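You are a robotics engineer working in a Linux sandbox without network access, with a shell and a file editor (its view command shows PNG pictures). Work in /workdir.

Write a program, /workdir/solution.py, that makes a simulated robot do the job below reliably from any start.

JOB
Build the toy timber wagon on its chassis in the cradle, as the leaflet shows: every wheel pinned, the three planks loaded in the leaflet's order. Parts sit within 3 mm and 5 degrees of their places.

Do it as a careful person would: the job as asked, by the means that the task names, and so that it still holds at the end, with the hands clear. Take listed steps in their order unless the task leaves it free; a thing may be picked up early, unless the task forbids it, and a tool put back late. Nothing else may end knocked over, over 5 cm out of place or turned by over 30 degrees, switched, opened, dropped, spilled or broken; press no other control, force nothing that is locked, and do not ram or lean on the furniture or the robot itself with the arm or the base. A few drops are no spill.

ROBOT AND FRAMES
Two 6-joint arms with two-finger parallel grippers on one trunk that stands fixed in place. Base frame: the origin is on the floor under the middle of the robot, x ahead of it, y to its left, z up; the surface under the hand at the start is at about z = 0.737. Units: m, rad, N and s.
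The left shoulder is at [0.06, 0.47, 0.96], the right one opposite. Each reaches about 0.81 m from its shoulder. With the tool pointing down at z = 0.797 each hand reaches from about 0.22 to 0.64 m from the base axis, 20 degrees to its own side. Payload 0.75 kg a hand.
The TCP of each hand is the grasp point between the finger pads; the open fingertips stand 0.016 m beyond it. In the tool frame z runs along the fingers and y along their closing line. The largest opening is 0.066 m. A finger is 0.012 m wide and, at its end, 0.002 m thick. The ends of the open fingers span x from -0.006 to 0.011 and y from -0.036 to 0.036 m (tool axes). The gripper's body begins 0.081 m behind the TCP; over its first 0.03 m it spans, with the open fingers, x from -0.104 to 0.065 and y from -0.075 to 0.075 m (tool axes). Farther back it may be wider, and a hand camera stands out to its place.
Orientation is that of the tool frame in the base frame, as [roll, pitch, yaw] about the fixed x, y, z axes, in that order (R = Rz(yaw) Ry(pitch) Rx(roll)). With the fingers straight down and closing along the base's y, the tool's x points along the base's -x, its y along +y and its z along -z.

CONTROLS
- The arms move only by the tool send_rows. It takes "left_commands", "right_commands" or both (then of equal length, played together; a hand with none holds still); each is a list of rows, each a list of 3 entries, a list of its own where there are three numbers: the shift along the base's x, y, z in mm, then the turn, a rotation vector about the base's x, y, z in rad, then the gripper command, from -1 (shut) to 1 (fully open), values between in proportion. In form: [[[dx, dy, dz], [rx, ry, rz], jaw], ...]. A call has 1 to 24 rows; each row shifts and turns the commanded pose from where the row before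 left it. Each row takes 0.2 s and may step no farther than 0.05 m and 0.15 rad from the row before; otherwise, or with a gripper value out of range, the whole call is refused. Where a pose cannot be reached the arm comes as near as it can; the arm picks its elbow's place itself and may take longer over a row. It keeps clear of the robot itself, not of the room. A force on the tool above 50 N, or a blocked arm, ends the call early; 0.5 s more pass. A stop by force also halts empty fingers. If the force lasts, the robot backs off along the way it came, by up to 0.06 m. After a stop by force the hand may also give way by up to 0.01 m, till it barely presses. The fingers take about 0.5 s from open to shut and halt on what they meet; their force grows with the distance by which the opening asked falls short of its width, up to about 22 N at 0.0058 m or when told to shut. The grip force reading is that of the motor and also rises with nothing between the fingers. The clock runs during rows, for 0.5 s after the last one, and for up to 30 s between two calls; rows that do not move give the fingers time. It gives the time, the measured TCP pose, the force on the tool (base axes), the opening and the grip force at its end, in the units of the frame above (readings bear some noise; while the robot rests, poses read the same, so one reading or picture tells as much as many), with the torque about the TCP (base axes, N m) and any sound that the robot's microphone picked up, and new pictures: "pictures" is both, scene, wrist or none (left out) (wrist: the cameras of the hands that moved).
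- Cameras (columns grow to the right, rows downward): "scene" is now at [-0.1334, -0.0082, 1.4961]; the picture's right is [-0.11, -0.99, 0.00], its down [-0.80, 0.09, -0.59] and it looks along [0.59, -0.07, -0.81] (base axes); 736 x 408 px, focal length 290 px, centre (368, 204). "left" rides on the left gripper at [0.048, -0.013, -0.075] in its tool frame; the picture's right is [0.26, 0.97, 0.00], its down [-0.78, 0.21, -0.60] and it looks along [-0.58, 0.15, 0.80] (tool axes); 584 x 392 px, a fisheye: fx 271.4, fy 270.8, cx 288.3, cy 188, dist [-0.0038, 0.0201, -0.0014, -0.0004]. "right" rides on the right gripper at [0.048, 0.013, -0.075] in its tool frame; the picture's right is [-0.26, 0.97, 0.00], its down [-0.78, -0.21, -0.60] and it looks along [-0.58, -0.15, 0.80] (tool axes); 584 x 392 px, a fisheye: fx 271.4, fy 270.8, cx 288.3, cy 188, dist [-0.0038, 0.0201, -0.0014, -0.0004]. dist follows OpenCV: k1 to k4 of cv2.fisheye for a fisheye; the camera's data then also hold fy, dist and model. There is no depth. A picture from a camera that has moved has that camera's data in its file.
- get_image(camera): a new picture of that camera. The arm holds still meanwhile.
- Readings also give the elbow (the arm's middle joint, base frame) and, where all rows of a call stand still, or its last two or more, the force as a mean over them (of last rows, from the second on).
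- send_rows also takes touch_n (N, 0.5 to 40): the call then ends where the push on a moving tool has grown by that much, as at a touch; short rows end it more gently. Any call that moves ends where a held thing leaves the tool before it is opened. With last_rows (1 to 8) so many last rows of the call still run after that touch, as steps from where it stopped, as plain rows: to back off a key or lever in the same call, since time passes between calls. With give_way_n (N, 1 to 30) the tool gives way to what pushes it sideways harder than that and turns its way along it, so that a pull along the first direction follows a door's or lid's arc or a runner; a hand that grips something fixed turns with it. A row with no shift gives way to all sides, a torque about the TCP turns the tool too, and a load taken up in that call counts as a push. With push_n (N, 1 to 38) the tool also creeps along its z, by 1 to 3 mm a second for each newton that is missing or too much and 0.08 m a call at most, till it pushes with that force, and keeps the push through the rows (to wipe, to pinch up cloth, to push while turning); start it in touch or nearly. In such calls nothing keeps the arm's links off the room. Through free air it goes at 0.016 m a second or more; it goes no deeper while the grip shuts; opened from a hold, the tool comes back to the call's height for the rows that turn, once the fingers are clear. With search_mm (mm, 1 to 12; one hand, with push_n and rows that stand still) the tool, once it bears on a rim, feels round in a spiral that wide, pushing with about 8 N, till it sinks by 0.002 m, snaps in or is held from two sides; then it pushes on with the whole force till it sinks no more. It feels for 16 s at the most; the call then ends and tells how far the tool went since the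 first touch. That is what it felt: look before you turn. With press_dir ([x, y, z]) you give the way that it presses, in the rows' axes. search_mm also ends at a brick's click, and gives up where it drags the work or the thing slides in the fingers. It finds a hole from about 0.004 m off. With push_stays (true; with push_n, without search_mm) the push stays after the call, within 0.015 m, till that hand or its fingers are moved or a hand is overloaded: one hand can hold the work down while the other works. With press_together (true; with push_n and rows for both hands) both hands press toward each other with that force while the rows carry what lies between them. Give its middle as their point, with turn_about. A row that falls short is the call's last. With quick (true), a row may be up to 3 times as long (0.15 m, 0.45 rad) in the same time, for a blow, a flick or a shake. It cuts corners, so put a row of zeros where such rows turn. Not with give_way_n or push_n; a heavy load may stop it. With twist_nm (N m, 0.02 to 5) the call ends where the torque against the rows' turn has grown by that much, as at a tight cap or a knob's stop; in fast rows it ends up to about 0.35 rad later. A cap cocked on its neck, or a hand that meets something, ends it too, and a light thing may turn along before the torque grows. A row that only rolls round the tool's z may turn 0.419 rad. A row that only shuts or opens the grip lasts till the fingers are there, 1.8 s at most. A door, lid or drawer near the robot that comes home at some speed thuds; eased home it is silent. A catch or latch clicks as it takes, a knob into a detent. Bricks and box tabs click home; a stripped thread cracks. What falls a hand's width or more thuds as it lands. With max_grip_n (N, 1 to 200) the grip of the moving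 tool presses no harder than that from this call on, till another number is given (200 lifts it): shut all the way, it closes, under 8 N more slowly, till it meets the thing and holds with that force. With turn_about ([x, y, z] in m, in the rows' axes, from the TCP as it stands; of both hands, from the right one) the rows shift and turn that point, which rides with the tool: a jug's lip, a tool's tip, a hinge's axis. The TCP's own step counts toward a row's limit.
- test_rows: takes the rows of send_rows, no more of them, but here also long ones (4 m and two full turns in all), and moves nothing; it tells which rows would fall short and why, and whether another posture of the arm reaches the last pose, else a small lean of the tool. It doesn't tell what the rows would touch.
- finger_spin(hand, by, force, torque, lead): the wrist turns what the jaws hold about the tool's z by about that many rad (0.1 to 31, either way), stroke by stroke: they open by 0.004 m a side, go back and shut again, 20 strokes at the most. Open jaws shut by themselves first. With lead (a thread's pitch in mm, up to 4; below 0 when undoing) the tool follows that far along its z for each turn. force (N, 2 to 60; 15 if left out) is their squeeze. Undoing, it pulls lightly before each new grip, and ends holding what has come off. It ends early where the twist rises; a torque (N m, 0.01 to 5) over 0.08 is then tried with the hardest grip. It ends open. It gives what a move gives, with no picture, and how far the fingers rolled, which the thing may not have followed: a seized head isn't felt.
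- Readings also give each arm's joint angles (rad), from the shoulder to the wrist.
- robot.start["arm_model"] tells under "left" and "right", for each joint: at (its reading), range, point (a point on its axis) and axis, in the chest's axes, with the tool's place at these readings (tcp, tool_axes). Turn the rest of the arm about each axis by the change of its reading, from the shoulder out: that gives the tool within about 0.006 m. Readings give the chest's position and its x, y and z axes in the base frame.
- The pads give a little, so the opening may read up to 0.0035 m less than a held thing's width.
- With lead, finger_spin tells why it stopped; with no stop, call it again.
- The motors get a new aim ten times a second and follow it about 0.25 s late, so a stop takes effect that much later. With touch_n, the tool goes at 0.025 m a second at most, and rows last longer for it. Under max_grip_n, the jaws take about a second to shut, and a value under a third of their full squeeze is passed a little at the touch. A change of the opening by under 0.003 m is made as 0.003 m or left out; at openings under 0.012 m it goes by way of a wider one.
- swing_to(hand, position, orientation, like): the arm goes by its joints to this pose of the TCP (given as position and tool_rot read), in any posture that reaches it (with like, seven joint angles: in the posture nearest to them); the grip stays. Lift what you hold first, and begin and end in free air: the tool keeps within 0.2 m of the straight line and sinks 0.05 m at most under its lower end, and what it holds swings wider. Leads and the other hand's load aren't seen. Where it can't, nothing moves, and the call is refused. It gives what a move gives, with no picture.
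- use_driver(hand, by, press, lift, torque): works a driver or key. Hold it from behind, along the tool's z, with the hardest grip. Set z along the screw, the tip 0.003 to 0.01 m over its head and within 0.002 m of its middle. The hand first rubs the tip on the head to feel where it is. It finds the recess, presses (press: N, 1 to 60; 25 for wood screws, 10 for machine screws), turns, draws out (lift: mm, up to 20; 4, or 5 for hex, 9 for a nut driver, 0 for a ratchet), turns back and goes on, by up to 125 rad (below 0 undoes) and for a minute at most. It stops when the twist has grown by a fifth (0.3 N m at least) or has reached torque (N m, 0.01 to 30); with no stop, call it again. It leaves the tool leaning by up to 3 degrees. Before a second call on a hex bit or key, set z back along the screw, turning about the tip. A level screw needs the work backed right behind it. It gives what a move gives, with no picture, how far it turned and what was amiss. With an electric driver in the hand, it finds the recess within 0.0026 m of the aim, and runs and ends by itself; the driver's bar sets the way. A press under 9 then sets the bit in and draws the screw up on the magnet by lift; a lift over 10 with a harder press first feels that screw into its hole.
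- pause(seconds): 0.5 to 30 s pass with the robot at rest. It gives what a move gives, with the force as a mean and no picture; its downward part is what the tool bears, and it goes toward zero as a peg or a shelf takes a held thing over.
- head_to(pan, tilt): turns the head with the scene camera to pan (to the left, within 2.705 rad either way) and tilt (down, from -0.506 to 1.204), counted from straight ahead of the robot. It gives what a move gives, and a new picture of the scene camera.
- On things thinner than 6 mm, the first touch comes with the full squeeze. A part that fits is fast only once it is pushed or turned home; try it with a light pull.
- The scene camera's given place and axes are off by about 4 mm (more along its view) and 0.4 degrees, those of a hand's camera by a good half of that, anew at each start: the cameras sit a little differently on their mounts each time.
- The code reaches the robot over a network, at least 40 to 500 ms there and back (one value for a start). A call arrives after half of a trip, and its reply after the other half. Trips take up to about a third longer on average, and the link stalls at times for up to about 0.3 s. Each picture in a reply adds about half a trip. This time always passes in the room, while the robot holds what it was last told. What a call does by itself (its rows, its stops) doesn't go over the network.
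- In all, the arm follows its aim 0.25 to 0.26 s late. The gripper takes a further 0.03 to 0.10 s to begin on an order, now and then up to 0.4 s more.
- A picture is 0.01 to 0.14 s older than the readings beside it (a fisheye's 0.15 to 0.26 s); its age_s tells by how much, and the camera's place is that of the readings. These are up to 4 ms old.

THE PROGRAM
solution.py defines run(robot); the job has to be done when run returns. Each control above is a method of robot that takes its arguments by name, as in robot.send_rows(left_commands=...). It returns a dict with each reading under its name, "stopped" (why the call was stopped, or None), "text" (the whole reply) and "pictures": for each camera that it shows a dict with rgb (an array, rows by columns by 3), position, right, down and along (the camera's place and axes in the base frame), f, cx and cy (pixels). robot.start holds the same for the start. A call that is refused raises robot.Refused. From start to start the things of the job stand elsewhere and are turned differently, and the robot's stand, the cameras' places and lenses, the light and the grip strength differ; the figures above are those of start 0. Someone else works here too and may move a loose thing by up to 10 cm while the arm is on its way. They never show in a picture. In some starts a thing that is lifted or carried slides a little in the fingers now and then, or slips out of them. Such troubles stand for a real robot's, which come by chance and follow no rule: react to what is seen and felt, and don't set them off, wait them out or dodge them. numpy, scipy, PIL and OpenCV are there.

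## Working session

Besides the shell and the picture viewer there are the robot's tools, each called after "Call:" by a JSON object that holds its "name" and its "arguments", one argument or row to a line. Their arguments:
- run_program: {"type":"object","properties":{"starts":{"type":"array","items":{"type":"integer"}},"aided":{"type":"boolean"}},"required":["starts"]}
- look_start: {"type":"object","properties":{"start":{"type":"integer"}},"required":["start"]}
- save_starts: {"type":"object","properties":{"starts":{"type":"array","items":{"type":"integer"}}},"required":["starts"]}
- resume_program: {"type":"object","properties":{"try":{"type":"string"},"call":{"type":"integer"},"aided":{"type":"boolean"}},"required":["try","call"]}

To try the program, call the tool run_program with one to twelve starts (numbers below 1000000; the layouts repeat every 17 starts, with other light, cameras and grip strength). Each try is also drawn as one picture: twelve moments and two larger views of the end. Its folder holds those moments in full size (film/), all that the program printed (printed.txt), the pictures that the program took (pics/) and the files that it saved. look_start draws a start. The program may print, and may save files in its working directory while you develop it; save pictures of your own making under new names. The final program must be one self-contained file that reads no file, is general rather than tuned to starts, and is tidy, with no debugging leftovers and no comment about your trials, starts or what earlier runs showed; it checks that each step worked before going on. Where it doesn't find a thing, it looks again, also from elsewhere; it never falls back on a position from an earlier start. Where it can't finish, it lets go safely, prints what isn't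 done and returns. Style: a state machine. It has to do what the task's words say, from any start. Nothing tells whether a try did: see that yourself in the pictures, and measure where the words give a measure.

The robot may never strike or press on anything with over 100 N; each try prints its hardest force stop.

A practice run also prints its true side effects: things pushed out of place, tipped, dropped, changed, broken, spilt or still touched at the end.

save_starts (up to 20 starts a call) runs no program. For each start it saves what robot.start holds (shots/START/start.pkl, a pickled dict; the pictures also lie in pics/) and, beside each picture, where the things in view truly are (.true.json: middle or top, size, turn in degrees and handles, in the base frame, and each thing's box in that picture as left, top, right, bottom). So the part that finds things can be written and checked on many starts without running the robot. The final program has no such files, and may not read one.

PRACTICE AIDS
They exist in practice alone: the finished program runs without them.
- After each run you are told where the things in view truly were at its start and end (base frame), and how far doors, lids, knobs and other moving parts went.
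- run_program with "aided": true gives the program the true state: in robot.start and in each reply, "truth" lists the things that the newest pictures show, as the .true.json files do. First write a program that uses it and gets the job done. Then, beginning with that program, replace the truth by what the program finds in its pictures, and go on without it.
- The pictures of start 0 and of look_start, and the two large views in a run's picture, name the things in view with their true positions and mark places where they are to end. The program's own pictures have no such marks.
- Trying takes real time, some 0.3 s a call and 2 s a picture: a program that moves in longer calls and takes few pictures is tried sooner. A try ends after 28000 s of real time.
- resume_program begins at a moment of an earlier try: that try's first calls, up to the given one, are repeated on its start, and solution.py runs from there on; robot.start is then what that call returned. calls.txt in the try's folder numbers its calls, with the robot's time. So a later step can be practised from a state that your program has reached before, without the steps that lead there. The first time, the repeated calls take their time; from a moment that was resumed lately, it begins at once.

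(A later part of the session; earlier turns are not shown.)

```bash
cd /workdir && ls && cat mk.sh && cat ev.sh && wc -l src/*.py solution.py && ls data/logs old && tail -5 solution.py
```

```text
bm.py
data
dev.py
e.py
e2.py
ed.py
ev.sh
exp
fake.py
fb.py
fd.py
lay.py
lg.py
mb.py
mc.py
md.py
mdv.py
mk.sh
mont.py
mu.py
old
pics
pm.sh
rs.py
runs
sb.py
shots
show.sh
solution.py
src
start0
sv.py
t11.py
t12.py
t13.py
t14.py
t15.py
t16.py
t17.py
t18.py
t19.py
t20.py
t21.py
t22.py
t23.py
t24.py
t25.py
t26.py
t27.py
t28.py
t29.py
t30.py
t31.py
t32.py
t33.py
t34.py
t35.py
t36.py
t37.py
t38.py
t39.py
t40.py
t41.py
t42.py
t43.py
t44.py
t45.py
t46.py
t47.py
t48.py
t49.py
t50.py
tr.py
v
wb.py
#!/bin/bash
# mk.sh [extra python lines...] : dev build
cd /workdir; cat src/*.py exp/hooks.py > solution.py; for l in "$@"; do echo "$l" >> solution.py; done; python3 -c "compile(open('solution.py').read(),'s','exec')"
#!/bin/bash
# ev.sh dir [from to]: compact events
d=$1; [ -d $d ] || d=/workdir/runs/$1; [ -d $d ] || d=/tmp/fake/$1
awk -v a=${2:-0} -v b=${3:-99999} '$1>=a && $1<=b' $d/dev.txt | grep -E 'SETBACK|!!|-> |== (search|lay_down|look_around|inspect|close|draw_near)|Error' | sed -E 's/toolz.*//; s/cpu .*//; s/\{.*//; s/\.[0-9]*//g; s/  */ /g; s/\[ /[/g; s/ \]/]/g; s/## SETBACK/##/; s/ risk 0//; s/ open.*//; s/linchpin/pin/g; s/ cost / c/; s/ grip / g/; s/ right/ R/g; s/ left/ L/g' | cut -c1-${W:-110}
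    18 src/00_head.py
   182 src/10_geom.py
    90 src/20_model.py
   201 src/25_kit.py
   230 src/30_vision.py
    80 src/40_kin.py
   109 src/45_site.py
   224 src/50_arm.py
   122 src/60_survey.py
   167 src/65_find.py
   108 src/67_look.py
   185 src/70_plan.py
   239 src/75_handle.py
    78 src/80_board.py
   267 src/90_main.py
  2417 solution.py
  4717 total
data/logs:
013_start14
013_start15
013_start6
014_start0
014_start1
014_start13
014_start14
014_start2
014_start5
014_start8
015_start10
015_start16
015_start18
015_start21
015_start22
015_start25
015_start26
015_start28
015_start3
015_start30
015_start31
015_start7
017_start16
017_start18
017_start22
017_start28
017_start30
017_start34
017_start36
017_start40
017_start46
017_start49
018_start51
018_start52
018_start53
018_start54
018_start55
018_start56
018_start57
018_start58
019_start110
019_start111
019_start112
019_start113
019_start114
019_start115
019_start116
019_start117
019_start118
019_start119
026_start111
026_start112
026_start43
026_start60
026_start77

old:
65_find_draft.py
ba0.py
ba1.py
dims.py
src015
src017
src018
src019
src_0104a
t1.py
t10.py
t2.py
t3.py
t4.py
t5.py
t6.py
t7.py
t8.py
t9.py
    finally:
        dump(); print('seated',sum(bool(s.part) for s in B.site.seats),'calls',REC.n,'clock',round(REC.clock),'cpu',round(time.process_time()))
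STATES='find_jig take_stock choose pick put_aside lay_down carry insert press release check review draw_near close search recover look_around inspect'.split()
CKS=('choose',); LIMIT=2000
LIMIT=2600
```

```bash
cd /workdir && cp -r src old/src026b && ./mk.sh "LIMIT=2600" && cat src/00_head.py src/90_main.py src/80_board.py
```

```text
"""Builds the toy timber wagon on its chassis.

Lengths are in mm. The work frame is that of the jig board: its origin lies on the board between the
stands of the large wheels, x points to the leaflet, y to the left and z up.
"""
import contextlib
import copy
import functools
import itertools

import cv2
import numpy as np
from scipy.optimize import least_squares
from scipy.spatial.transform import Rotation

RNG = np.random.default_rng(0)
DEG = np.pi / 180
X, Y, Z = np.eye(3)


# ---------------------------------------------------------------- the state machine

class Builder:
    """Each state is a method that does one step, checks it, and returns the next state."""
    PATIENCE, MOST_SECONDS, MOST_SEARCHES, MOST_LOST = 12, 3300, 3, 8

    def __init__(self, robot):
        self.robot, self.site = robot, Site(pose((500, 0, BOARD_LEVEL)), USUAL_SCALE)
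        self.arms = right, left = [Arm(robot, side, self.site) for side in ("right", "left")]
        right.other, left.other = left, right
        self.seat = self.part = self.hold = self.planner = self.fitting = None
        self.surveyed = self.drawn = self.closing = False
        self.setbacks = self.inspections = 0
        self.state = self.find_jig

    def run(self):
        while self.state:
            try:
                self.state = self.state()
            except (Setback, self.robot.Refused) as trouble:
                print("Setback:", trouble)
                self.setbacks += 5 if isinstance(trouble, Blocked) else 1
                self.state = self.recover if self.setbacks < self.PATIENCE + 5 else self.report

    # Finding things

    def find_jig(self):
        for arm in self.arms:
            arm.swing(arm.chain.forward(arm.parked))
            arm.rest()
        rough = rough_site(View(self.robot.get_image(camera="scene")["pictures"]["scene"]))
        for pan in (0, 0.35, -0.35):
            rough = rough or rough_site(View(self.robot.head_to(pan=pan, tilt=0.9)["pictures"]["scene"]))
        if not rough:
            raise Setback("the jig is not in sight")
        self.site.set_up(rough.frame, rough.scale)
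        return self.take_stock

    def take_stock(self):
        views = survey(self.site, self.arms)
        track_wagon(self.site, views)
        check_stands(self.site, views)
        self.surveyed = True
        Search(self.site, self.arms).scan(views)
        return self.choose

    def search(self):
        Search(self.site, self.arms).tour(self.part)
        return self.choose

    # Deciding what comes next

    def choose(self):
        site, self.hold, self.fitting = self.site, None, None
        if not site.empty():
            return self.inspect
        if max(arm.reply["clock"] for arm in self.arms) > self.MOST_SECONDS or len(site.lost()) > self.MOST_LOST:
            return self.close
        seat = site.empty()[0]
        for part in site.loose(seat.kind):
            if site.entered(seat, part.pose) and surely_home(site, seat, max(site.offset(seat, part.pose))):
                part.sit(seat)
                return self.choose
        for self.part in site.lost():
            needed = self.part.kind is seat.kind and not site.loose(seat.kind)
            if self.part.searches < self.MOST_SEARCHES - (not needed):
                return self.search
        if not site.loose(seat.kind):
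            return self.close
        if site.covering(seat):
            return self.shift(site.covering(seat)[-1]) or self.close
        for part in self.in_the_way():
            if self.shift(part):
                return self.pick
        return self.plan if self.drawn else self.draw_near

    def shift(self, part):
        """Plans to move a part out of the way. Gives the state that begins it, or None if there is no way."""
        part.unseat()
        planner = Planner(self.site, self.arms, part, self.site.empty(part.kind))
        hold = planner.to_shift()
        if hold.cost == np.inf:
            return None
        self.planner, self.hold, self.seat = planner, hold, None
        return self.pick

    def in_the_way(self):
        """The loose parts that would not ride on the board or, once it is near, lie under the wagon or in a lane."""
        site, relief = self.site, Relief(lanes(self.site), 4, (0,))
        if not self.drawn:
            return [part for part in site.loose() if part.on_bench() or site.teeters(part)]
        return [part for part in site.loose()
                if site.under_wagon(part) or (relief.above(part.hull).min() < 0 and not site.begun(part))]

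    def plan(self):
        """Picks the part for the next seat, and whether it goes there straight or is put down for another grip."""
        site, seat = self.site, self.site.empty()[0]
        parts = [part for part in site.loose(seat.kind) if site.entered(seat, part.pose)] or site.loose(seat.kind)
        planners, plans = [Planner(site, self.arms, part, [seat]) for part in parts], []
        for planner in planners:
            hold = planner.to_fit(planner.part.pose)
            plans.append((hold.cost + norm((planner.part.pose - seat.place)[:3, 3]) / 200, hold, planner, seat))
        if min(map(first, plans)) > 4 + min(planners[0].fitting.values()):
            plans += [(hold.cost + 5, hold, planner, None) for planner in planners for hold in [planner.to_shift()]]
        cost, hold, self.planner, self.seat = min(plans, key=first)
        if cost == np.inf:
            raise Setback(f"no way was found to fit the {seat.name}")
        self.hold = hold
        return self.review if self.seat else self.pick

    def review(self):
        """Makes sure that what the next part will cover is still home. A wheel without its pin creeps outward."""
        below = [seat for seat in self.site.seats if self.seat.covers(seat) and not self.site.covering(seat)]
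        view_seats(self.site, self.arms, below)
        return self.pick if all(seat.part for seat in below) else self.choose

    # Moving the board

    def draw_near(self):
        site, goal = self.site, working_place(self.site)
        if way_to(site, goal) > 15:
            left_behind = [part for part in site.loose() if part.on_bench()]
            slide_board(site, self.arms, goal)
            for part in left_behind:
                part.pose = inv(site.frame) @ site.first_frame @ part.pose
            recheck(site, self.arms, [part for part in site.loose() if not part.kind.berths])
        self.drawn = True
        return self.choose

    def close(self):
        """Puts the board back where it was and takes the hands away."""
        self.closing, self.hold = True, None
        if way_to(self.site, self.site.first_frame) > 15:
            slide_board(self.site, self.arms, self.site.first_frame)
        for arm in self.arms:
            arm.rest()
        return self.report

    # Moving a part

    def pick(self):
        arm, self.part = self.hold.arm, self.planner.part
        self.part.tried_grips.append((arm, self.hold.grip))
        take_hold(self.part, self.hold)
        for seat in self.site.empty(self.part.kind):
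            if self.site.entered(seat, arm.load) and seat is self.seat:
                self.fitting = Fitting(seat, self.hold)
                return self.press
            if self.site.entered(seat, arm.load):
                Fitting(seat, self.hold).withdraw()
        lift_out(self.hold, self.planner.relief)
        if arm.gap > self.hold.grip.closed.width + 1.5 and not self.seat:
            arm.in_hand = inv(self.hold.grip.pose)
            return self.lay_down
        watch(arm, 0.3)
        return self.carry if self.seat else self.put_aside

    def present_grip(self):
        grip = copy.copy(self.hold.grip)
        grip.pose = inv(self.hold.arm.in_hand)
        return grip

    def put_aside(self):
        hold = self.planner.to_put_down(self.hold.arm, self.present_grip())
        if hold.cost == np.inf:
            return self.lay_down
        put_down(hold)
        return self.choose

    def lay_down(self):
        """Lowers a part that sits badly in the fingers onto a free spot and lets it find its own rest."""
        arm, part = self.hold.arm, self.part
        places = [level(spot, yaw * DEG) @ turn(Y, 180 - tilt) @ arm.in_hand for _, spot in free_spots(self.site, part)
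                  for yaw in range(-90, 91, 30) for tilt in (0, 20, 40)]
        tools = np.array([pose((1 - apply(place, part.kind.hull)[:, 2].min()) * Z) @ place for place in places])
        tools = tools @ inv(arm.in_hand)
        tools[:, 2, 3] = np.maximum(tools[:, 2, 3], FINGERTIP[2] + 2)
        tool = tools[(arm.strain(tools) + np.arange(len(tools)) / 20).argmin()]
        arm.travel(pose(40 * Z) @ tool)
        arm.move(tool, pace=4, free=False)
        let_go(arm, arm.gap + 14)
        part.lose(part.pose)
        return self.choose

    def carry(self):
        hold = self.planner.at_seat(self.hold.arm, self.present_grip(), self.seat)
        if hold.cost == np.inf:
            return self.put_aside
        fitting = Fitting(self.seat, hold)
        fitting.approach()
        self.fitting = fitting
        return self.insert

    def insert(self):
        for circle, nearer in ((0.6, 0), (1.2, 0), (1.2, 1.8), (1.2, -1.8)):
            if self.fitting.enter(circle, nearer):
                return self.press
            self.fitting.withdraw()
            self.fitting.measure()
        raise Setback(f"the {self.seat.name} does not go in")

    def press(self):
        height = self.fitting.hover() if "plank" in self.seat.name else self.fitting.drive_home()
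        if height > 0.4 * self.seat.depth:
            raise Setback(f"the {self.seat.name} is stuck on its way")
        return self.release

    def release(self):
        let_go(self.hold.arm, self.fitting.opening)
        return self.check

    # Checking and recovering

    def check(self):
        """Sees whether the part that has just left the hand sits in its seat."""
        arm, part = self.hold.arm, self.part
        view = go_by_wagon(arm, look(arm, part))
        part.sit(self.seat)
        if not surely_home(self.site, self.seat, check_seat(self.site, [view], self.seat, part)):
            view_seats(self.site, self.arms, [self.seat])
        if not part.seat:
            raise Setback(f"the {self.seat.name} is not home")
        self.setbacks = 0
        return self.choose

    def inspect(self):
        self.inspections += 1
        view_seats(self.site, self.arms, self.site.seats)
        return self.choose if self.site.empty() and self.inspections < 3 else self.close

    def recover(self):
        """After a setback: tries again with what is still in a hand, or else frees the hands and looks afresh."""
        fitting, self.fitting = self.fitting, None
        for arm in self.arms:
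            if arm.held and arm.gap > 1 and self.setbacks < self.PATIENCE + 2:
                if fitting:
                    fitting.withdraw()
                steps = [self.carry] * bool(self.seat) + [self.put_aside] * (not self.hold.grip.risk) + [self.lay_down]
                return self.lay_down if self.setbacks >= self.PATIENCE else steps[(self.setbacks - 1) % len(steps)]
            if arm.held and self.seat and norm((arm.load - self.seat.place)[:3, 3]) < self.seat.depth + 40:
                let_go(arm, arm.gap + 8)
                return self.check
            if arm.held:
                arm.held.lose(arm.load)
                arm.held = None
            if arm.jaw == 0:
                let_go(arm, arm.gap + 12)
        if self.closing or self.setbacks >= self.PATIENCE:
            return self.close
        if not self.surveyed:
            return self.find_jig
        return self.look_around if self.setbacks % 2 == 0 else self.choose

    def look_around(self):
        recheck(self.site, self.arms, self.site.loose())
        view_seats(self.site, self.arms, [seat for seat in self.site.seats if seat.part])
        return self.choose

    def report(self):
        undone = [seat.name for seat in self.site.empty()]
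        print("Not done: " + ", ".join(undone) if undone else "The wagon is built.")


def run(robot):
    Builder(robot).run()


# ---------------------------------------------------------------- sliding the jig board
# The arms cannot work on the far end of the chassis unless the board lies close in front of the robot.

def working_place(site):
    """The nearest place for the board at which both arms reach all of it and the bench still carries it."""
    x, y = site.frame[:2, 3]
    farthest = max(apply(site.frame, berth[:3, 3])[0] for part in site.parts for berth in part.kind.berths)
    nearer = max(x - np.clip(x - 110, 435, 470), farthest - 605, 0)
    shift = np.array([-nearer, np.clip(y, 15, 35) - y, 0]) @ site.frame[:3, :3]
    return site.frame @ pose(np.clip(shift, (-150, -160, 0), (0, 160, 0)))


def way_to(site, goal):
    """How far the board's ends are from where they would be at some place."""
    ends = np.outer(BOARD_Y, Y)
    return norm(apply(goal, ends) - apply(site.frame, ends)).max()


def best_handle(arm, motion):
    """The best hold on one of the fixtures on the arm's side of the board, for a motion of the board."""
    site, holds = arm.site, []
    handles = [(x, 205 * arm.sign, 3, 30) for x in (-126, -100, -74, -30)]
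    handles += [(x, PIN_RACK, 11, 26) for x in RACK_X if arm.sign < 0]
    relief = Relief(site.scene())
    for (*tip, width), slant, play in itertools.product(handles, range(-15, 46, 15), (14, 9)):
        grip = Grip(np.array(tip) * site.scale, slanted(slant), Y, width * site.scale, 0)
        cost = (arm.strain(np.array([grip.pose, motion @ grip.pose])).sum() + (slant / 60) ** 2 + 3 / play
                + crowding(relief, arm, grip.pose[None], grip.width + play)[0] + abs(abs(tip[1]) - 205) / 200)
        holds.append(Hold(cost, arm, grip, pose(), grip.width + play))
    return cheapest(holds)


def take_handle(hold):
    """The fingers close softly at first, because a jolt sets the loose pins rolling."""
    arm, tool = hold.arm, hold.grip.pose
    arm.jaw = hold.opening
    arm.travel(backed(tool, 70), alone=False)
    for height in (22, 0):
        look(arm)
        arm.reach(backed(tool, height), (4, 2.5, 2.5), free=height > 0)
    for squeeze in (5, 200):
        arm.grip(0, max_grip_n=squeeze)
    if not -5 < arm.gap - hold.grip.width < 3:
        raise Setback(f"the {arm.side} hand got no hold of the jig")


def pull(site, arms, motion):
    """Moves both hands with the board, easing it upward so that it cannot jam. Its new place follows from theirs."""
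    before = np.array([arm.tool[:3, 3] for arm in arms])
    shares = np.r_[0, ease(int(norm(apply(motion, before) - before).max() / 3) + 4), 1, 1, 1]
    effort = np.r_[0.5, np.ones(len(shares) - 3), 0.5, 0]
    try:
        play({arm: arm.rows(arm.straight([blend(pose(), motion, share) @ arm.tool for share in shares], 50),
                            np.outer(effort, 4 * unit(apply(motion, start) - start) + 2 * Z))
              for arm, start in zip(arms, before)})
    finally:
        after = np.array([arm.tool[:3, 3] for arm in arms])
        yaw = np.cross(unit(before[1] - before[0]), unit(after[1] - after[0]))[2]
        site.frame = site.frame @ pose((after - before).mean(0) * (1, 1, 0)) @ about(before.mean(0), rot(yaw * Z))


def slide_board(site, arms, goal):
    """Takes the board by its fixtures with both hands and slides it over the bench to a place."""
    holds = [best_handle(arm, inv(site.frame) @ goal) for arm in arms]
    if max(hold.cost for hold in holds) == np.inf:
        raise Setback("no hold on the jig is within reach")
    for arm in arms:
        arm.rest()
    for hold in holds:
        take_handle(hold)
    for _ in range(3):
        if way_to(site, goal) > 7:
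            pull(site, arms, inv(site.frame) @ goal)
    for hold in holds:
        let_go(hold.arm, hold.opening)
        look(hold.arm)
```

Call:
{"name": "run_program", "arguments": {
  "starts": [120,121,122,123,124,125,126,128,145,129],
  "aided": true
}}

```text
start 120: the program ran to its end; ended at 1503 s after 685 calls; force stops 0; side effects: none; picture: runs/027_start120/film.png
truly, at the start (base frame, m): small wheel middle [0.485, 0.211, 0.789], turned -11.0 degrees; linchpin middle [0.451, -0.441, 0.754], turned 49.0 degrees; small wheel middle [0.41, -0.177, 0.789], turned -11.0 degrees; linchpin middle [0.467, -0.219, 0.766], turned 67.0 degrees; large wheel middle [0.58, 0.193, 0.797], turned -11.0 degrees; linchpin middle [0.405, -0.341, 0.766], turned 74.0 degrees; large wheel middle [0.505, -0.195, 0.797], turned -11.0 degrees; linchpin middle [0.351, -0.319, 0.766], turned 27.0 degrees; wagon bolster middle [0.415, 0.063, 0.77], turned -120.0 degrees; wagon bolster middle [0.593, -0.159, 0.77], turned 63.0 degrees; wagon stake middle [0.371, -0.302, 0.8], turned -101.0 degrees; wagon stake middle [0.414, -0.31, 0.8], turned -101.0 degrees; wagon stake middle [0.456, -0.318, 0.8], turned -101.0 degrees; wagon stake middle [0.499, -0.326, 0.8], turned -101.0 degrees; dark toy plank middle [0.548, 0.282, 0.774], turned -101.0 degrees; pale toy plank middle [0.562, 0.356, 0.774], turned -101.0 degrees
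truly, at the end (base frame, m): small wheel middle [0.515, 0.06, 0.791], turned 169.0 degrees; small wheel middle [0.495, -0.049, 0.791], turned -11.0 degrees; linchpin middle [0.619, -0.092, 0.804], turned -7.0 degrees; large wheel middle [0.644, 0.035, 0.798], turned -11.0 degrees; linchpin middle [0.519, 0.08, 0.796], turned -95.0 degrees; large wheel middle [0.624, -0.072, 0.798], turned -11.0 degrees; linchpin middle [0.49, -0.069, 0.796], turned -180.0 degrees; wagon bolster middle [0.633, -0.019, 0.834], turned -101.0 degrees; wagon bolster middle [0.505, 0.006, 0.834], turned 80.0 degrees; wagon stake middle [0.5, -0.021, 0.86], turned -42.0 degrees; wagon stake middle [0.509, 0.033, 0.86], turned -28.0 degrees; wagon stake middle [0.628, -0.046, 0.86], turned -42.0 degrees; wagon stake middle [0.638, 0.008, 0.86], turned -166.0 degrees; dark toy plank middle [0.569, -0.007, 0.849], turned 80.0 degrees; pale toy plank middle [0.569, -0.007, 0.86], turned 80.0 degrees; reddish toy plank middle [0.571, -0.007, 0.872], turned 80.0 degrees
Setback: stopped in row 6 (left hand): the held thing left the tool; the commanded pose is now the measured one
true 16 worst [('front right wheel', 1.8), ('pale plank', 1.3)] tilt 4
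The wagon is built.
seated 17 calls 685 clock 1503 cpu 201

start 121: the program ran to its end; ended at 1622 s after 670 calls; force stops 0; side effects: none; picture: runs/027_start121/film.png
truly, at the start (base frame, m): small wheel middle [0.295, 0.328, 0.776], turned 15.0 degrees; linchpin middle [0.274, 0.128, 0.753], turned -127.0 degrees; small wheel middle [0.395, -0.049, 0.776], turned 15.0 degrees; linchpin middle [0.39, -0.198, 0.753], turned 174.0 degrees; large wheel middle [0.387, 0.353, 0.783], turned 15.0 degrees; linchpin middle [0.482, 0.059, 0.753], turned -18.0 degrees; large wheel middle [0.487, -0.025, 0.783], turned 15.0 degrees; linchpin middle [0.485, -0.209, 0.753], turned 27.0 degrees; wagon bolster middle [0.279, 0.254, 0.757], turned -149.0 degrees; wagon bolster middle [0.401, 0.283, 0.757], turned 11.0 degrees; wagon stake middle [0.414, -0.178, 0.787], turned -75.0 degrees; wagon stake middle [0.456, -0.167, 0.787], turned -75.0 degrees; wagon stake middle [0.497, -0.156, 0.787], turned -75.0 degrees; wagon stake middle [0.539, -0.145, 0.787], turned -75.0 degrees; dark toy plank middle [0.321, 0.419, 0.761], turned -75.0 degrees; pale toy plank middle [0.301, 0.491, 0.761], turned -75.0 degrees
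truly, at the end (base frame, m): small wheel middle [0.389, 0.205, 0.777], turned 14.0 degrees; small wheel middle [0.416, 0.1, 0.777], turned 14.0 degrees; linchpin middle [0.384, 0.226, 0.783], turned -31.0 degrees; large wheel middle [0.515, 0.237, 0.785], turned 14.0 degrees; large wheel middle [0.542, 0.132, 0.785], turned 14.0 degrees; wagon bolster middle [0.528, 0.185, 0.819], turned -75.0 degrees; wagon bolster middle [0.402, 0.153, 0.819], turned -75.0 degrees; wagon stake middle [0.409, 0.127, 0.845], turned -5.0 degrees; wagon stake middle [0.395, 0.18, 0.845], turned -86.0 degrees; wagon stake middle [0.535, 0.158, 0.845], turned 10.0 degrees; wagon stake middle [0.521, 0.211, 0.845], turned 39.0 degrees; dark toy plank middle [0.464, 0.168, 0.835], turned 104.0 degrees; pale toy plank middle [0.466, 0.169, 0.846], turned 104.0 degrees; reddish toy plank middle [0.465, 0.167, 0.857], turned -76.0 degrees; plywood panel middle [0.647, -0.691, 0.807], turned -73.0 degrees
Setback: stopped in row 7 (left hand): the held thing left the tool; the commanded pose is now the measured one
true 16 worst [('pale plank', 1.6), ('rear bolster', 1.0)] tilt 4
The wagon is built.
seated 17 calls 670 clock 1622 cpu 199

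start 122: the program ran to its end; ended at 1582 s after 612 calls; force stops 0; side effects: none; picture: runs/027_start122/film.png
truly, at the start (base frame, m): small wheel middle [0.451, 0.187, 0.788], turned 1.0 degrees; linchpin middle [0.501, -0.177, 0.764], turned 37.0 degrees; small wheel middle [0.459, -0.221, 0.788], turned 1.0 degrees; linchpin middle [0.595, -0.244, 0.764], turned 104.0 degrees; large wheel middle [0.551, 0.189, 0.796], turned -49.0 degrees; linchpin middle [0.657, -0.319, 0.764], turned -106.0 degrees; large wheel middle [0.559, -0.22, 0.796], turned -49.0 degrees; linchpin middle [0.616, -0.393, 0.764], turned -89.0 degrees; wagon bolster middle [0.37, 0.179, 0.768], turned 93.0 degrees; wagon bolster middle [0.384, -0.253, 0.768], turned 99.0 degrees; wagon stake middle [0.447, -0.356, 0.799], turned -89.0 degrees; wagon stake middle [0.492, -0.356, 0.799], turned -89.0 degrees; wagon stake middle [0.536, -0.355, 0.799], turned -89.0 degrees; wagon stake middle [0.581, -0.354, 0.799], turned -89.0 degrees; dark toy plank middle [0.5, 0.273, 0.772], turned -89.0 degrees; pale toy plank middle [0.498, 0.351, 0.772], turned -89.0 degrees
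truly, at the end (base frame, m): small wheel middle [0.515, 0.041, 0.789], turned 1.0 degrees; linchpin middle [0.654, -0.089, 0.803], turned -175.0 degrees; small wheel middle [0.517, -0.071, 0.789], turned 1.0 degrees; linchpin middle [0.514, 0.063, 0.795], turned 6.0 degrees; large wheel middle [0.651, 0.046, 0.797], turned 1.0 degrees; linchpin middle [0.518, -0.092, 0.795], turned -156.0 degrees; large wheel middle [0.653, -0.068, 0.797], turned 1.0 degrees; wagon bolster middle [0.651, -0.012, 0.834], turned -89.0 degrees; wagon bolster middle [0.516, -0.015, 0.834], turned -88.0 degrees; wagon stake middle [0.517, -0.043, 0.86], turned -5.0 degrees; wagon stake middle [0.515, 0.014, 0.86], turned 35.0 degrees; wagon stake middle [0.652, -0.04, 0.86], turned 80.0 degrees; dark toy plank middle [0.583, -0.013, 0.849], turned 91.0 degrees; pale toy plank middle [0.582, -0.013, 0.861], turned 91.0 degrees; reddish toy plank middle [0.583, -0.013, 0.873], turned 91.0 degrees; ash egg cup middle [0.47, 0.833, 0.767], turned -89.0 degrees
true 17 worst [('rear left stake', 1.3), ('reddish plank', 1.2)] tilt 4
The wagon is built.
seated 17 calls 612 clock 1582 cpu 181

start 123: the program ran to its end; ended at 1644 s after 613 calls; force stops 0; side effects: none; picture: runs/027_start123/film.png
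truly, at the start (base frame, m): small wheel middle [0.406, 0.127, 0.773], turned -14.0 degrees; linchpin middle [0.26, -0.458, 0.749], turned -171.0 degrees; small wheel middle [0.31, -0.266, 0.773], turned -14.0 degrees; linchpin middle [0.435, -0.361, 0.749], turned 150.0 degrees; large wheel middle [0.502, 0.104, 0.781], turned -14.0 degrees; linchpin middle [0.478, -0.269, 0.749], turned -170.0 degrees; large wheel middle [0.406, -0.29, 0.781], turned -14.0 degrees; linchpin middle [0.261, -0.424, 0.749], turned -130.0 degrees; wagon bolster middle [0.334, -0.002, 0.753], turned -104.0 degrees; wagon bolster middle [0.293, -0.033, 0.753], turned 84.0 degrees; wagon stake middle [0.264, -0.392, 0.784], turned -104.0 degrees; wagon stake middle [0.307, -0.403, 0.784], turned -104.0 degrees; wagon stake middle [0.35, -0.414, 0.784], turned -104.0 degrees; wagon stake middle [0.393, -0.424, 0.784], turned -104.0 degrees; dark toy plank middle [0.474, 0.197, 0.757], turned -104.0 degrees; pale toy plank middle [0.493, 0.272, 0.757], turned -104.0 degrees
truly, at the end (base frame, m): small wheel middle [0.431, -0.026, 0.774], turned 166.0 degrees; small wheel middle [0.404, -0.134, 0.774], turned -14.0 degrees; linchpin middle [0.399, -0.155, 0.78], turned -163.0 degrees; large wheel middle [0.562, -0.058, 0.782], turned -14.0 degrees; linchpin middle [0.528, -0.188, 0.788], turned -115.0 degrees; large wheel middle [0.534, -0.167, 0.782], turned -14.0 degrees; wagon bolster middle [0.417, -0.08, 0.818], turned -102.0 degrees; wagon bolster middle [0.548, -0.113, 0.818], turned 78.0 degrees; wagon stake middle [0.411, -0.108, 0.845], turned 172.0 degrees; wagon stake middle [0.423, -0.052, 0.845], turned -159.0 degrees; wagon stake middle [0.541, -0.14, 0.845],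 turned -151.0 degrees; wagon stake middle [0.553, -0.085, 0.845], turned 64.0 degrees; dark toy plank middle [0.481, -0.096, 0.834], turned 76.0 degrees; pale toy plank middle [0.482, -0.095, 0.846], turned 76.0 degrees; reddish toy plank middle [0.481, -0.095, 0.858], turned 76.0 degrees
true 16 worst [('front left stake', 1.4), ('pale plank', 1.3)] tilt 4
The wagon is built.
seated 17 calls 613 clock 1644 cpu 187

start 124: the program ran to its end; ended at 1432 s after 631 calls; force stops 0; side effects: none; picture: runs/027_start124/film.png
truly, at the start (base frame, m): small wheel middle [0.429, 0.262, 0.786], turned 0.0 degrees; linchpin middle [0.424, -0.308, 0.763], turned -48.0 degrees; small wheel middle [0.428, -0.134, 0.786], turned 0.0 degrees; linchpin middle [0.372, -0.317, 0.763], turned 124.0 degrees; large wheel middle [0.526, 0.262, 0.794], turned 0.0 degrees; linchpin middle [0.336, 0.013, 0.764], turned -132.0 degrees; large wheel middle [0.525, -0.134, 0.794], turned 0.0 degrees; linchpin middle [0.594, -0.113, 0.763], turned -160.0 degrees; wagon bolster middle [0.5, 0.206, 0.767], turned 161.0 degrees; wagon bolster middle [0.362, -0.236, 0.767], turned 56.0 degrees; wagon stake middle [0.413, -0.264, 0.797], turned -90.0 degrees; wagon stake middle [0.457, -0.264, 0.797], turned -90.0 degrees; wagon stake middle [0.5, -0.264, 0.797], turned -90.0 degrees; wagon stake middle [0.544, -0.264, 0.797], turned -90.0 degrees; dark toy plank middle [0.478, 0.344, 0.771], turned -90.0 degrees; pale toy plank middle [0.478, 0.419, 0.771], turned -90.0 degrees
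truly, at the end (base frame, m): small wheel middle [0.477, 0.117, 0.787], turned 179.0 degrees; linchpin middle [0.476, -0.012, 0.793], turned 109.0 degrees; small wheel middle [0.475, 0.008, 0.787], turned -1.0 degrees; large wheel middle [0.608, 0.115, 0.795], turned -1.0 degrees; linchpin middle [0.607, -0.015, 0.801], turned -35.0 degrees; large wheel middle [0.607, 0.007, 0.795], turned -1.0 degrees; linchpin middle [0.478, 0.138, 0.793], turned 123.0 degrees; wagon bolster middle [0.607, 0.061, 0.83], turned 90.0 degrees; wagon bolster middle [0.476, 0.063, 0.83], turned -91.0 degrees; wagon stake middle [0.476, 0.036, 0.856], turned -19.0 degrees; wagon stake middle [0.476, 0.09, 0.856], turned -109.0 degrees; wagon stake middle [0.608, 0.033, 0.856], turned 63.0 degrees; wagon stake middle [0.607, 0.088, 0.856], turned 33.0 degrees; dark toy plank middle [0.542, 0.062, 0.846], turned 89.0 degrees; pale toy plank middle [0.541, 0.062, 0.857], turned 89.0 degrees; reddish toy plank middle [0.542, 0.062, 0.869], turned 89.0 degrees
true 17 worst [('reddish plank', 1.6), ('rear left stake', 1.5)] tilt 4
The wagon is built.
seated 17 calls 631 clock 1432 cpu 178

start 125: the program ran to its end; ended at 1718 s after 742 calls; force stops 0; side effects: none; picture: runs/027_start125/film.png
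truly, at the start (base frame, m): small wheel middle [0.373, 0.23, 0.781], turned 6.0 degrees; linchpin middle [0.618, -0.09, 0.758], turned 150.0 degrees; small wheel middle [0.413, -0.163, 0.781], turned 6.0 degrees; linchpin middle [0.321, -0.047, 0.758], turned 50.0 degrees; large wheel middle [0.469, 0.24, 0.789], turned 6.0 degrees; linchpin middle [0.41, -0.323, 0.758], turned -62.0 degrees; large wheel middle [0.509, -0.154, 0.789], turned 6.0 degrees; linchpin middle [0.444, -0.089, 0.758], turned -59.0 degrees; wagon bolster middle [0.412, 0.168, 0.762], turned 36.0 degrees; wagon bolster middle [0.383, -0.076, 0.762], turned 6.0 degrees; wagon stake middle [0.412, -0.294, 0.792], turned -84.0 degrees; wagon stake middle [0.455, -0.29, 0.792], turned -84.0 degrees; wagon stake middle [0.498, -0.286, 0.792], turned -84.0 degrees; wagon stake middle [0.541, -0.281, 0.792], turned -84.0 degrees; dark toy plank middle [0.413, 0.316, 0.766], turned -84.0 degrees; pale toy plank middle [0.405, 0.391, 0.766], turned -84.0 degrees
truly, at the end (base frame, m): small wheel middle [0.459, -0.016, 0.783], turned 6.0 degrees; small wheel middle [0.448, 0.094, 0.783], turned 6.0 degrees; linchpin middle [0.462, -0.036, 0.788], turned 153.0 degrees; large wheel middle [0.579, 0.106, 0.79], turned 6.0 degrees; linchpin middle [0.447, 0.114, 0.788], turned 37.0 degrees; large wheel middle [0.59, -0.003, 0.79], turned 5.0 degrees; linchpin middle [0.592, -0.023, 0.796], turned 145.0 degrees; wagon bolster middle [0.584, 0.052, 0.826], turned -82.0 degrees; wagon bolster middle [0.454, 0.039, 0.826], turned 94.0 degrees; wagon stake middle [0.456, 0.012, 0.852], turned -116.0 degrees; wagon stake middle [0.452, 0.066, 0.852], turned -112.0 degrees; wagon stake middle [0.588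, 0.025, 0.852], turned -166.0 degrees; wagon stake middle [0.58, 0.079, 0.852], turned -142.0 degrees; dark toy plank middle [0.519, 0.045, 0.841], turned 96.0 degrees; pale toy plank middle [0.518, 0.046, 0.852], turned 96.0 degrees; reddish toy plank middle [0.518, 0.046, 0.864], turned -84.0 degrees
Setback: stopped in row 10 (right hand): the held thing left the tool; the commanded pose is now the measured one
true 16 worst [('pale plank', 1.9), ('rear right stake', 1.1)] tilt 4
true 16 worst [('pale plank', 2.1), ('rear right stake', 1.1)] tilt 4
The wagon is built.
seated 17 calls 742 clock 1718 cpu 210

start 126: the program ran to its end; ended at 1536 s after 659 calls; force stops 0; side effects: none; picture: runs/027_start126/film.png
truly, at the start (base frame, m): small wheel middle [0.419, 0.284, 0.788], turned 5.0 degrees; linchpin middle [0.471, -0.042, 0.764], turned 48.0 degrees; small wheel middle [0.454, -0.114, 0.788], turned 5.0 degrees; linchpin middle [0.425, -0.265, 0.764], turned -92.0 degrees; large wheel middle [0.516, 0.292, 0.795], turned 5.0 degrees; linchpin middle [0.689, -0.112, 0.764], turned -34.0 degrees; large wheel middle [0.551, -0.105, 0.795], turned 5.0 degrees; linchpin middle [0.411, -0.321, 0.764], turned -55.0 degrees; wagon bolster middle [0.384, 0.21, 0.768], turned -99.0 degrees; wagon bolster middle [0.394, -0.115, 0.768], turned -90.0 degrees; wagon stake middle [0.451, -0.246, 0.798], turned -85.0 degrees; wagon stake middle [0.494, -0.242, 0.798], turned -85.0 degrees; wagon stake middle [0.538, -0.238, 0.798], turned -85.0 degrees; wagon stake middle [0.582, -0.235, 0.798], turned -85.0 degrees; dark toy plank middle [0.46, 0.371, 0.772], turned -85.0 degrees; pale toy plank middle [0.454, 0.446, 0.772], turned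 -85.0 degrees
truly, at the end (base frame, m): small wheel middle [0.488, 0.141, 0.789], turned 5.0 degrees; linchpin middle [0.498, 0.009, 0.795], turned 81.0 degrees; small wheel middle [0.497, 0.03, 0.789], turned 5.0 degrees; linchpin middle [0.486, 0.161, 0.795], turned 39.0 degrees; large wheel middle [0.62, 0.15, 0.797], turned 5.0 degrees; linchpin middle [0.63, 0.02, 0.802], turned 93.0 degrees; large wheel middle [0.629, 0.041, 0.797], turned 5.0 degrees; wagon bolster middle [0.624, 0.096, 0.832], turned 93.0 degrees; wagon bolster middle [0.492, 0.086, 0.832], turned 96.0 degrees; wagon stake middle [0.495, 0.058, 0.858], turned -121.0 degrees; wagon stake middle [0.489, 0.113, 0.858], turned -117.0 degrees; wagon stake middle [0.625, 0.068, 0.858], turned -158.0 degrees; wagon stake middle [0.622, 0.124, 0.858], turned -144.0 degrees; dark toy plank middle [0.556, 0.091, 0.848], turned 94.0 degrees; pale toy plank middle [0.557, 0.09, 0.859], turned 95.0 degrees; reddish toy plank middle [0.558, 0.091, 0.871], turned 95.0 degrees
true 16 worst [('dark plank', 1.9), ('front right wheel', 1.5)] tilt 4
The wagon is built.
seated 17 calls 659 clock 1536 cpu 194

start 128: the program ran to its end; ended at 1551 s after 623 calls; force stops 0; side effects: none; picture: runs/027_start128/film.png
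truly, at the start (base frame, m): small wheel middle [0.363, 0.237, 0.779], turned 15.0 degrees; linchpin middle [0.397, -0.029, 0.755], turned -168.0 degrees; small wheel middle [0.463, -0.146, 0.779], turned 15.0 degrees; large wheel middle [0.456, 0.261, 0.787], turned -120.0 degrees; linchpin middle [0.369, -0.106, 0.755], turned 12.0 degrees; large wheel middle [0.557, -0.121, 0.787], turned -120.0 degrees; wagon bolster middle [0.334, 0.152, 0.76], turned 134.0 degrees; wagon bolster middle [0.469, -0.078, 0.76], turned 169.0 degrees; wagon stake middle [0.482, -0.276, 0.79], turned -75.0 degrees; wagon stake middle [0.524, -0.265, 0.79], turned -75.0 degrees; wagon stake middle [0.566, -0.254, 0.79], turned -75.0 degrees; wagon stake middle [0.608, -0.243, 0.79], turned -75.0 degrees; dark toy plank middle [0.389, 0.328, 0.764], turned -75.0 degrees; pale toy plank middle [0.37, 0.401, 0.764], turned -75.0 degrees; reddish toy plank middle [0.54, 0.348, 0.764], turned 15.0 degrees; wagon chassis middle [0.52, 0.074, 0.797], turned -75.0 degrees
truly, at the end (base frame, m): small wheel middle [0.455, 0.112, 0.78], turned -166.0 degrees; small wheel middle [0.482, 0.005, 0.78], turned 14.0 degrees; large wheel middle [0.582, 0.144, 0.788], turned 14.0 degrees; large wheel middle [0.609, 0.039, 0.788], turned 14.0 degrees; linchpin middle [0.449, 0.131, 0.786], turned -64.0 degrees; wagon bolster middle [0.595, 0.091, 0.823], turned -74.0 degrees; wagon bolster middle [0.468, 0.058, 0.823], turned -75.0 degrees; wagon stake middle [0.475, 0.031, 0.849], turned -3.0 degrees; wagon stake middle [0.461, 0.085, 0.849], turned -109.0 degrees; wagon stake middle [0.603, 0.064, 0.849], turned 32.0 degrees; wagon stake middle [0.588, 0.117, 0.849], turned 33.0 degrees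; dark toy plank middle [0.533, 0.075, 0.838], turned 104.0 degrees; pale toy plank middle [0.533, 0.075, 0.85], turned 104.0 degrees; reddish toy plank middle [0.532, 0.075, 0.862], turned -75.0 degrees
true 17 worst [('pale plank', 2.2), ('rear right stake', 1.7)] tilt 4
The wagon is built.
seated 17 calls 623 clock 1551 cpu 183

start 145: the program ran to its end; ended at 1817 s after 736 calls; force stops 0; side effects: none; picture: runs/027_start145/film.png
truly, at the start (base frame, m): small wheel middle [0.363, 0.237, 0.779], turned 15.0 degrees; linchpin middle [0.398, -0.029, 0.755], turned -168.0 degrees; small wheel middle [0.463, -0.146, 0.779], turned 15.0 degrees; linchpin middle [0.666, -0.139, 0.755], turned -178.0 degrees; large wheel middle [0.456, 0.262, 0.787], turned -120.0 degrees; linchpin middle [0.369, -0.106, 0.755], turned 12.0 degrees; large wheel middle [0.557, -0.121, 0.787], turned -120.0 degrees; linchpin middle [0.664, -0.068, 0.755], turned 45.0 degrees; wagon bolster middle [0.334, 0.152, 0.76], turned 134.0 degrees; wagon bolster middle [0.469, -0.078, 0.76], turned 169.0 degrees; wagon stake middle [0.483, -0.275, 0.79], turned -75.0 degrees; wagon stake middle [0.525, -0.264, 0.79], turned -75.0 degrees; wagon stake middle [0.567, -0.253, 0.79], turned -75.0 degrees; wagon stake middle [0.609, -0.242, 0.79], turned -75.0 degrees; dark toy plank middle [0.388, 0.329, 0.764], turned -75.0 degrees; pale toy plank middle [0.369, 0.401, 0.764], turned -75.0 degrees
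truly, at the end (base frame, m): small wheel middle [0.453, 0.111, 0.78], turned 15.0 degrees; small wheel middle [0.481, 0.004, 0.78], turned 15.0 degrees; large wheel middle [0.58, 0.143, 0.788], turned 15.0 degrees; large wheel middle [0.607, 0.038, 0.788], turned 15.0 degrees; linchpin middle [0.447, 0.13, 0.786], turned -63.0 degrees; wagon bolster middle [0.594, 0.09, 0.823], turned -77.0 degrees; wagon bolster middle [0.467, 0.057, 0.823], turned -75.0 degrees; wagon stake middle [0.46, 0.083, 0.849], turned 4.0 degrees; wagon stake middle [0.588, 0.117, 0.849], turned 34.0 degrees; dark toy plank middle [0.531, 0.074, 0.838], turned 105.0 degrees; pale toy plank middle [0.531, 0.073, 0.85], turned 105.0 degrees; reddish toy plank middle [0.531, 0.073, 0.862], turned -75.0 degrees
Setback: the fingers did not close on the linchpin
Setback: the linchpin is not where it was
Setback: the linchpin is not where it was
Setback: stopped in row 12 (left hand): the held thing left the tool; the commanded pose is now the measured one
true 17 worst [('pale plank', 1.2), ('front left stake', 1.2)] tilt 4
The wagon is built.
seated 17 calls 736 clock 1816 cpu 217

start 129: the program ran to its end; ended at 1498 s after 622 calls; force stops 0; side effects: none; picture: runs/027_start129/film.png
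truly, at the start (base frame, m): small wheel middle [0.435, 0.127, 0.773], turned 3.0 degrees; linchpin middle [0.667, -0.195, 0.75], turned -136.0 degrees; small wheel middle [0.456, -0.269, 0.773], turned 3.0 degrees; linchpin middle [0.393, -0.363, 0.75], turned -99.0 degrees; large wheel middle [0.531, 0.132, 0.781], turned 3.0 degrees; linchpin middle [0.621, -0.268, 0.75], turned 6.0 degrees; large wheel middle [0.552, -0.264, 0.781], turned 3.0 degrees; linchpin middle [0.648, -0.455, 0.75], turned 65.0 degrees; wagon bolster middle [0.42, 0.051, 0.754], turned -7.0 degrees; wagon bolster middle [0.389, -0.227, 0.754], turned -80.0 degrees; wagon stake middle [0.448, -0.4, 0.784], turned -87.0 degrees; wagon stake middle [0.492, -0.398, 0.784], turned -87.0 degrees; wagon stake middle [0.535, -0.396, 0.784], turned -87.0 degrees; wagon stake middle [0.579, -0.393, 0.784], turned -87.0 degrees; dark toy plank middle [0.478, 0.212, 0.758], turned -87.0 degrees; pale toy plank middle [0.474, 0.287, 0.758], turned -87.0 degrees
truly, at the end (base frame, m): small wheel middle [0.502, -0.011, 0.774], turned 3.0 degrees; small wheel middle [0.507, -0.121, 0.774], turned 3.0 degrees; linchpin middle [0.508, -0.141, 0.78], turned 81.0 degrees; large wheel middle [0.633, -0.006, 0.782], turned 3.0 degrees; large wheel middle [0.638, -0.115, 0.782], turned 2.0 degrees; linchpin middle [0.5, 0.009, 0.78], turned -51.0 degrees; wagon bolster middle [0.635, -0.06, 0.817], turned -88.0 degrees; wagon bolster middle [0.504, -0.066, 0.817], turned 92.0 degrees; wagon stake middle [0.505, -0.094, 0.843], turned -136.0 degrees; wagon stake middle [0.503, -0.039, 0.843], turned -112.0 degrees; wagon stake middle [0.635, -0.032, 0.843], turned -160.0 degrees; dark toy plank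 middle [0.57, -0.062, 0.833], turned 93.0 degrees; pale toy plank middle [0.568, -0.063, 0.844], turned 93.0 degrees; reddish toy plank middle [0.568, -0.062, 0.856], turned 93.0 degrees; ash egg cup middle [0.428, 0.779, 0.753], turned -87.0 degrees
true 17 worst [('dark plank', 2.0), ('reddish plank', 1.7)] tilt 4
The wagon is built.
seated 17 calls 622 clock 1498 cpu 172
```

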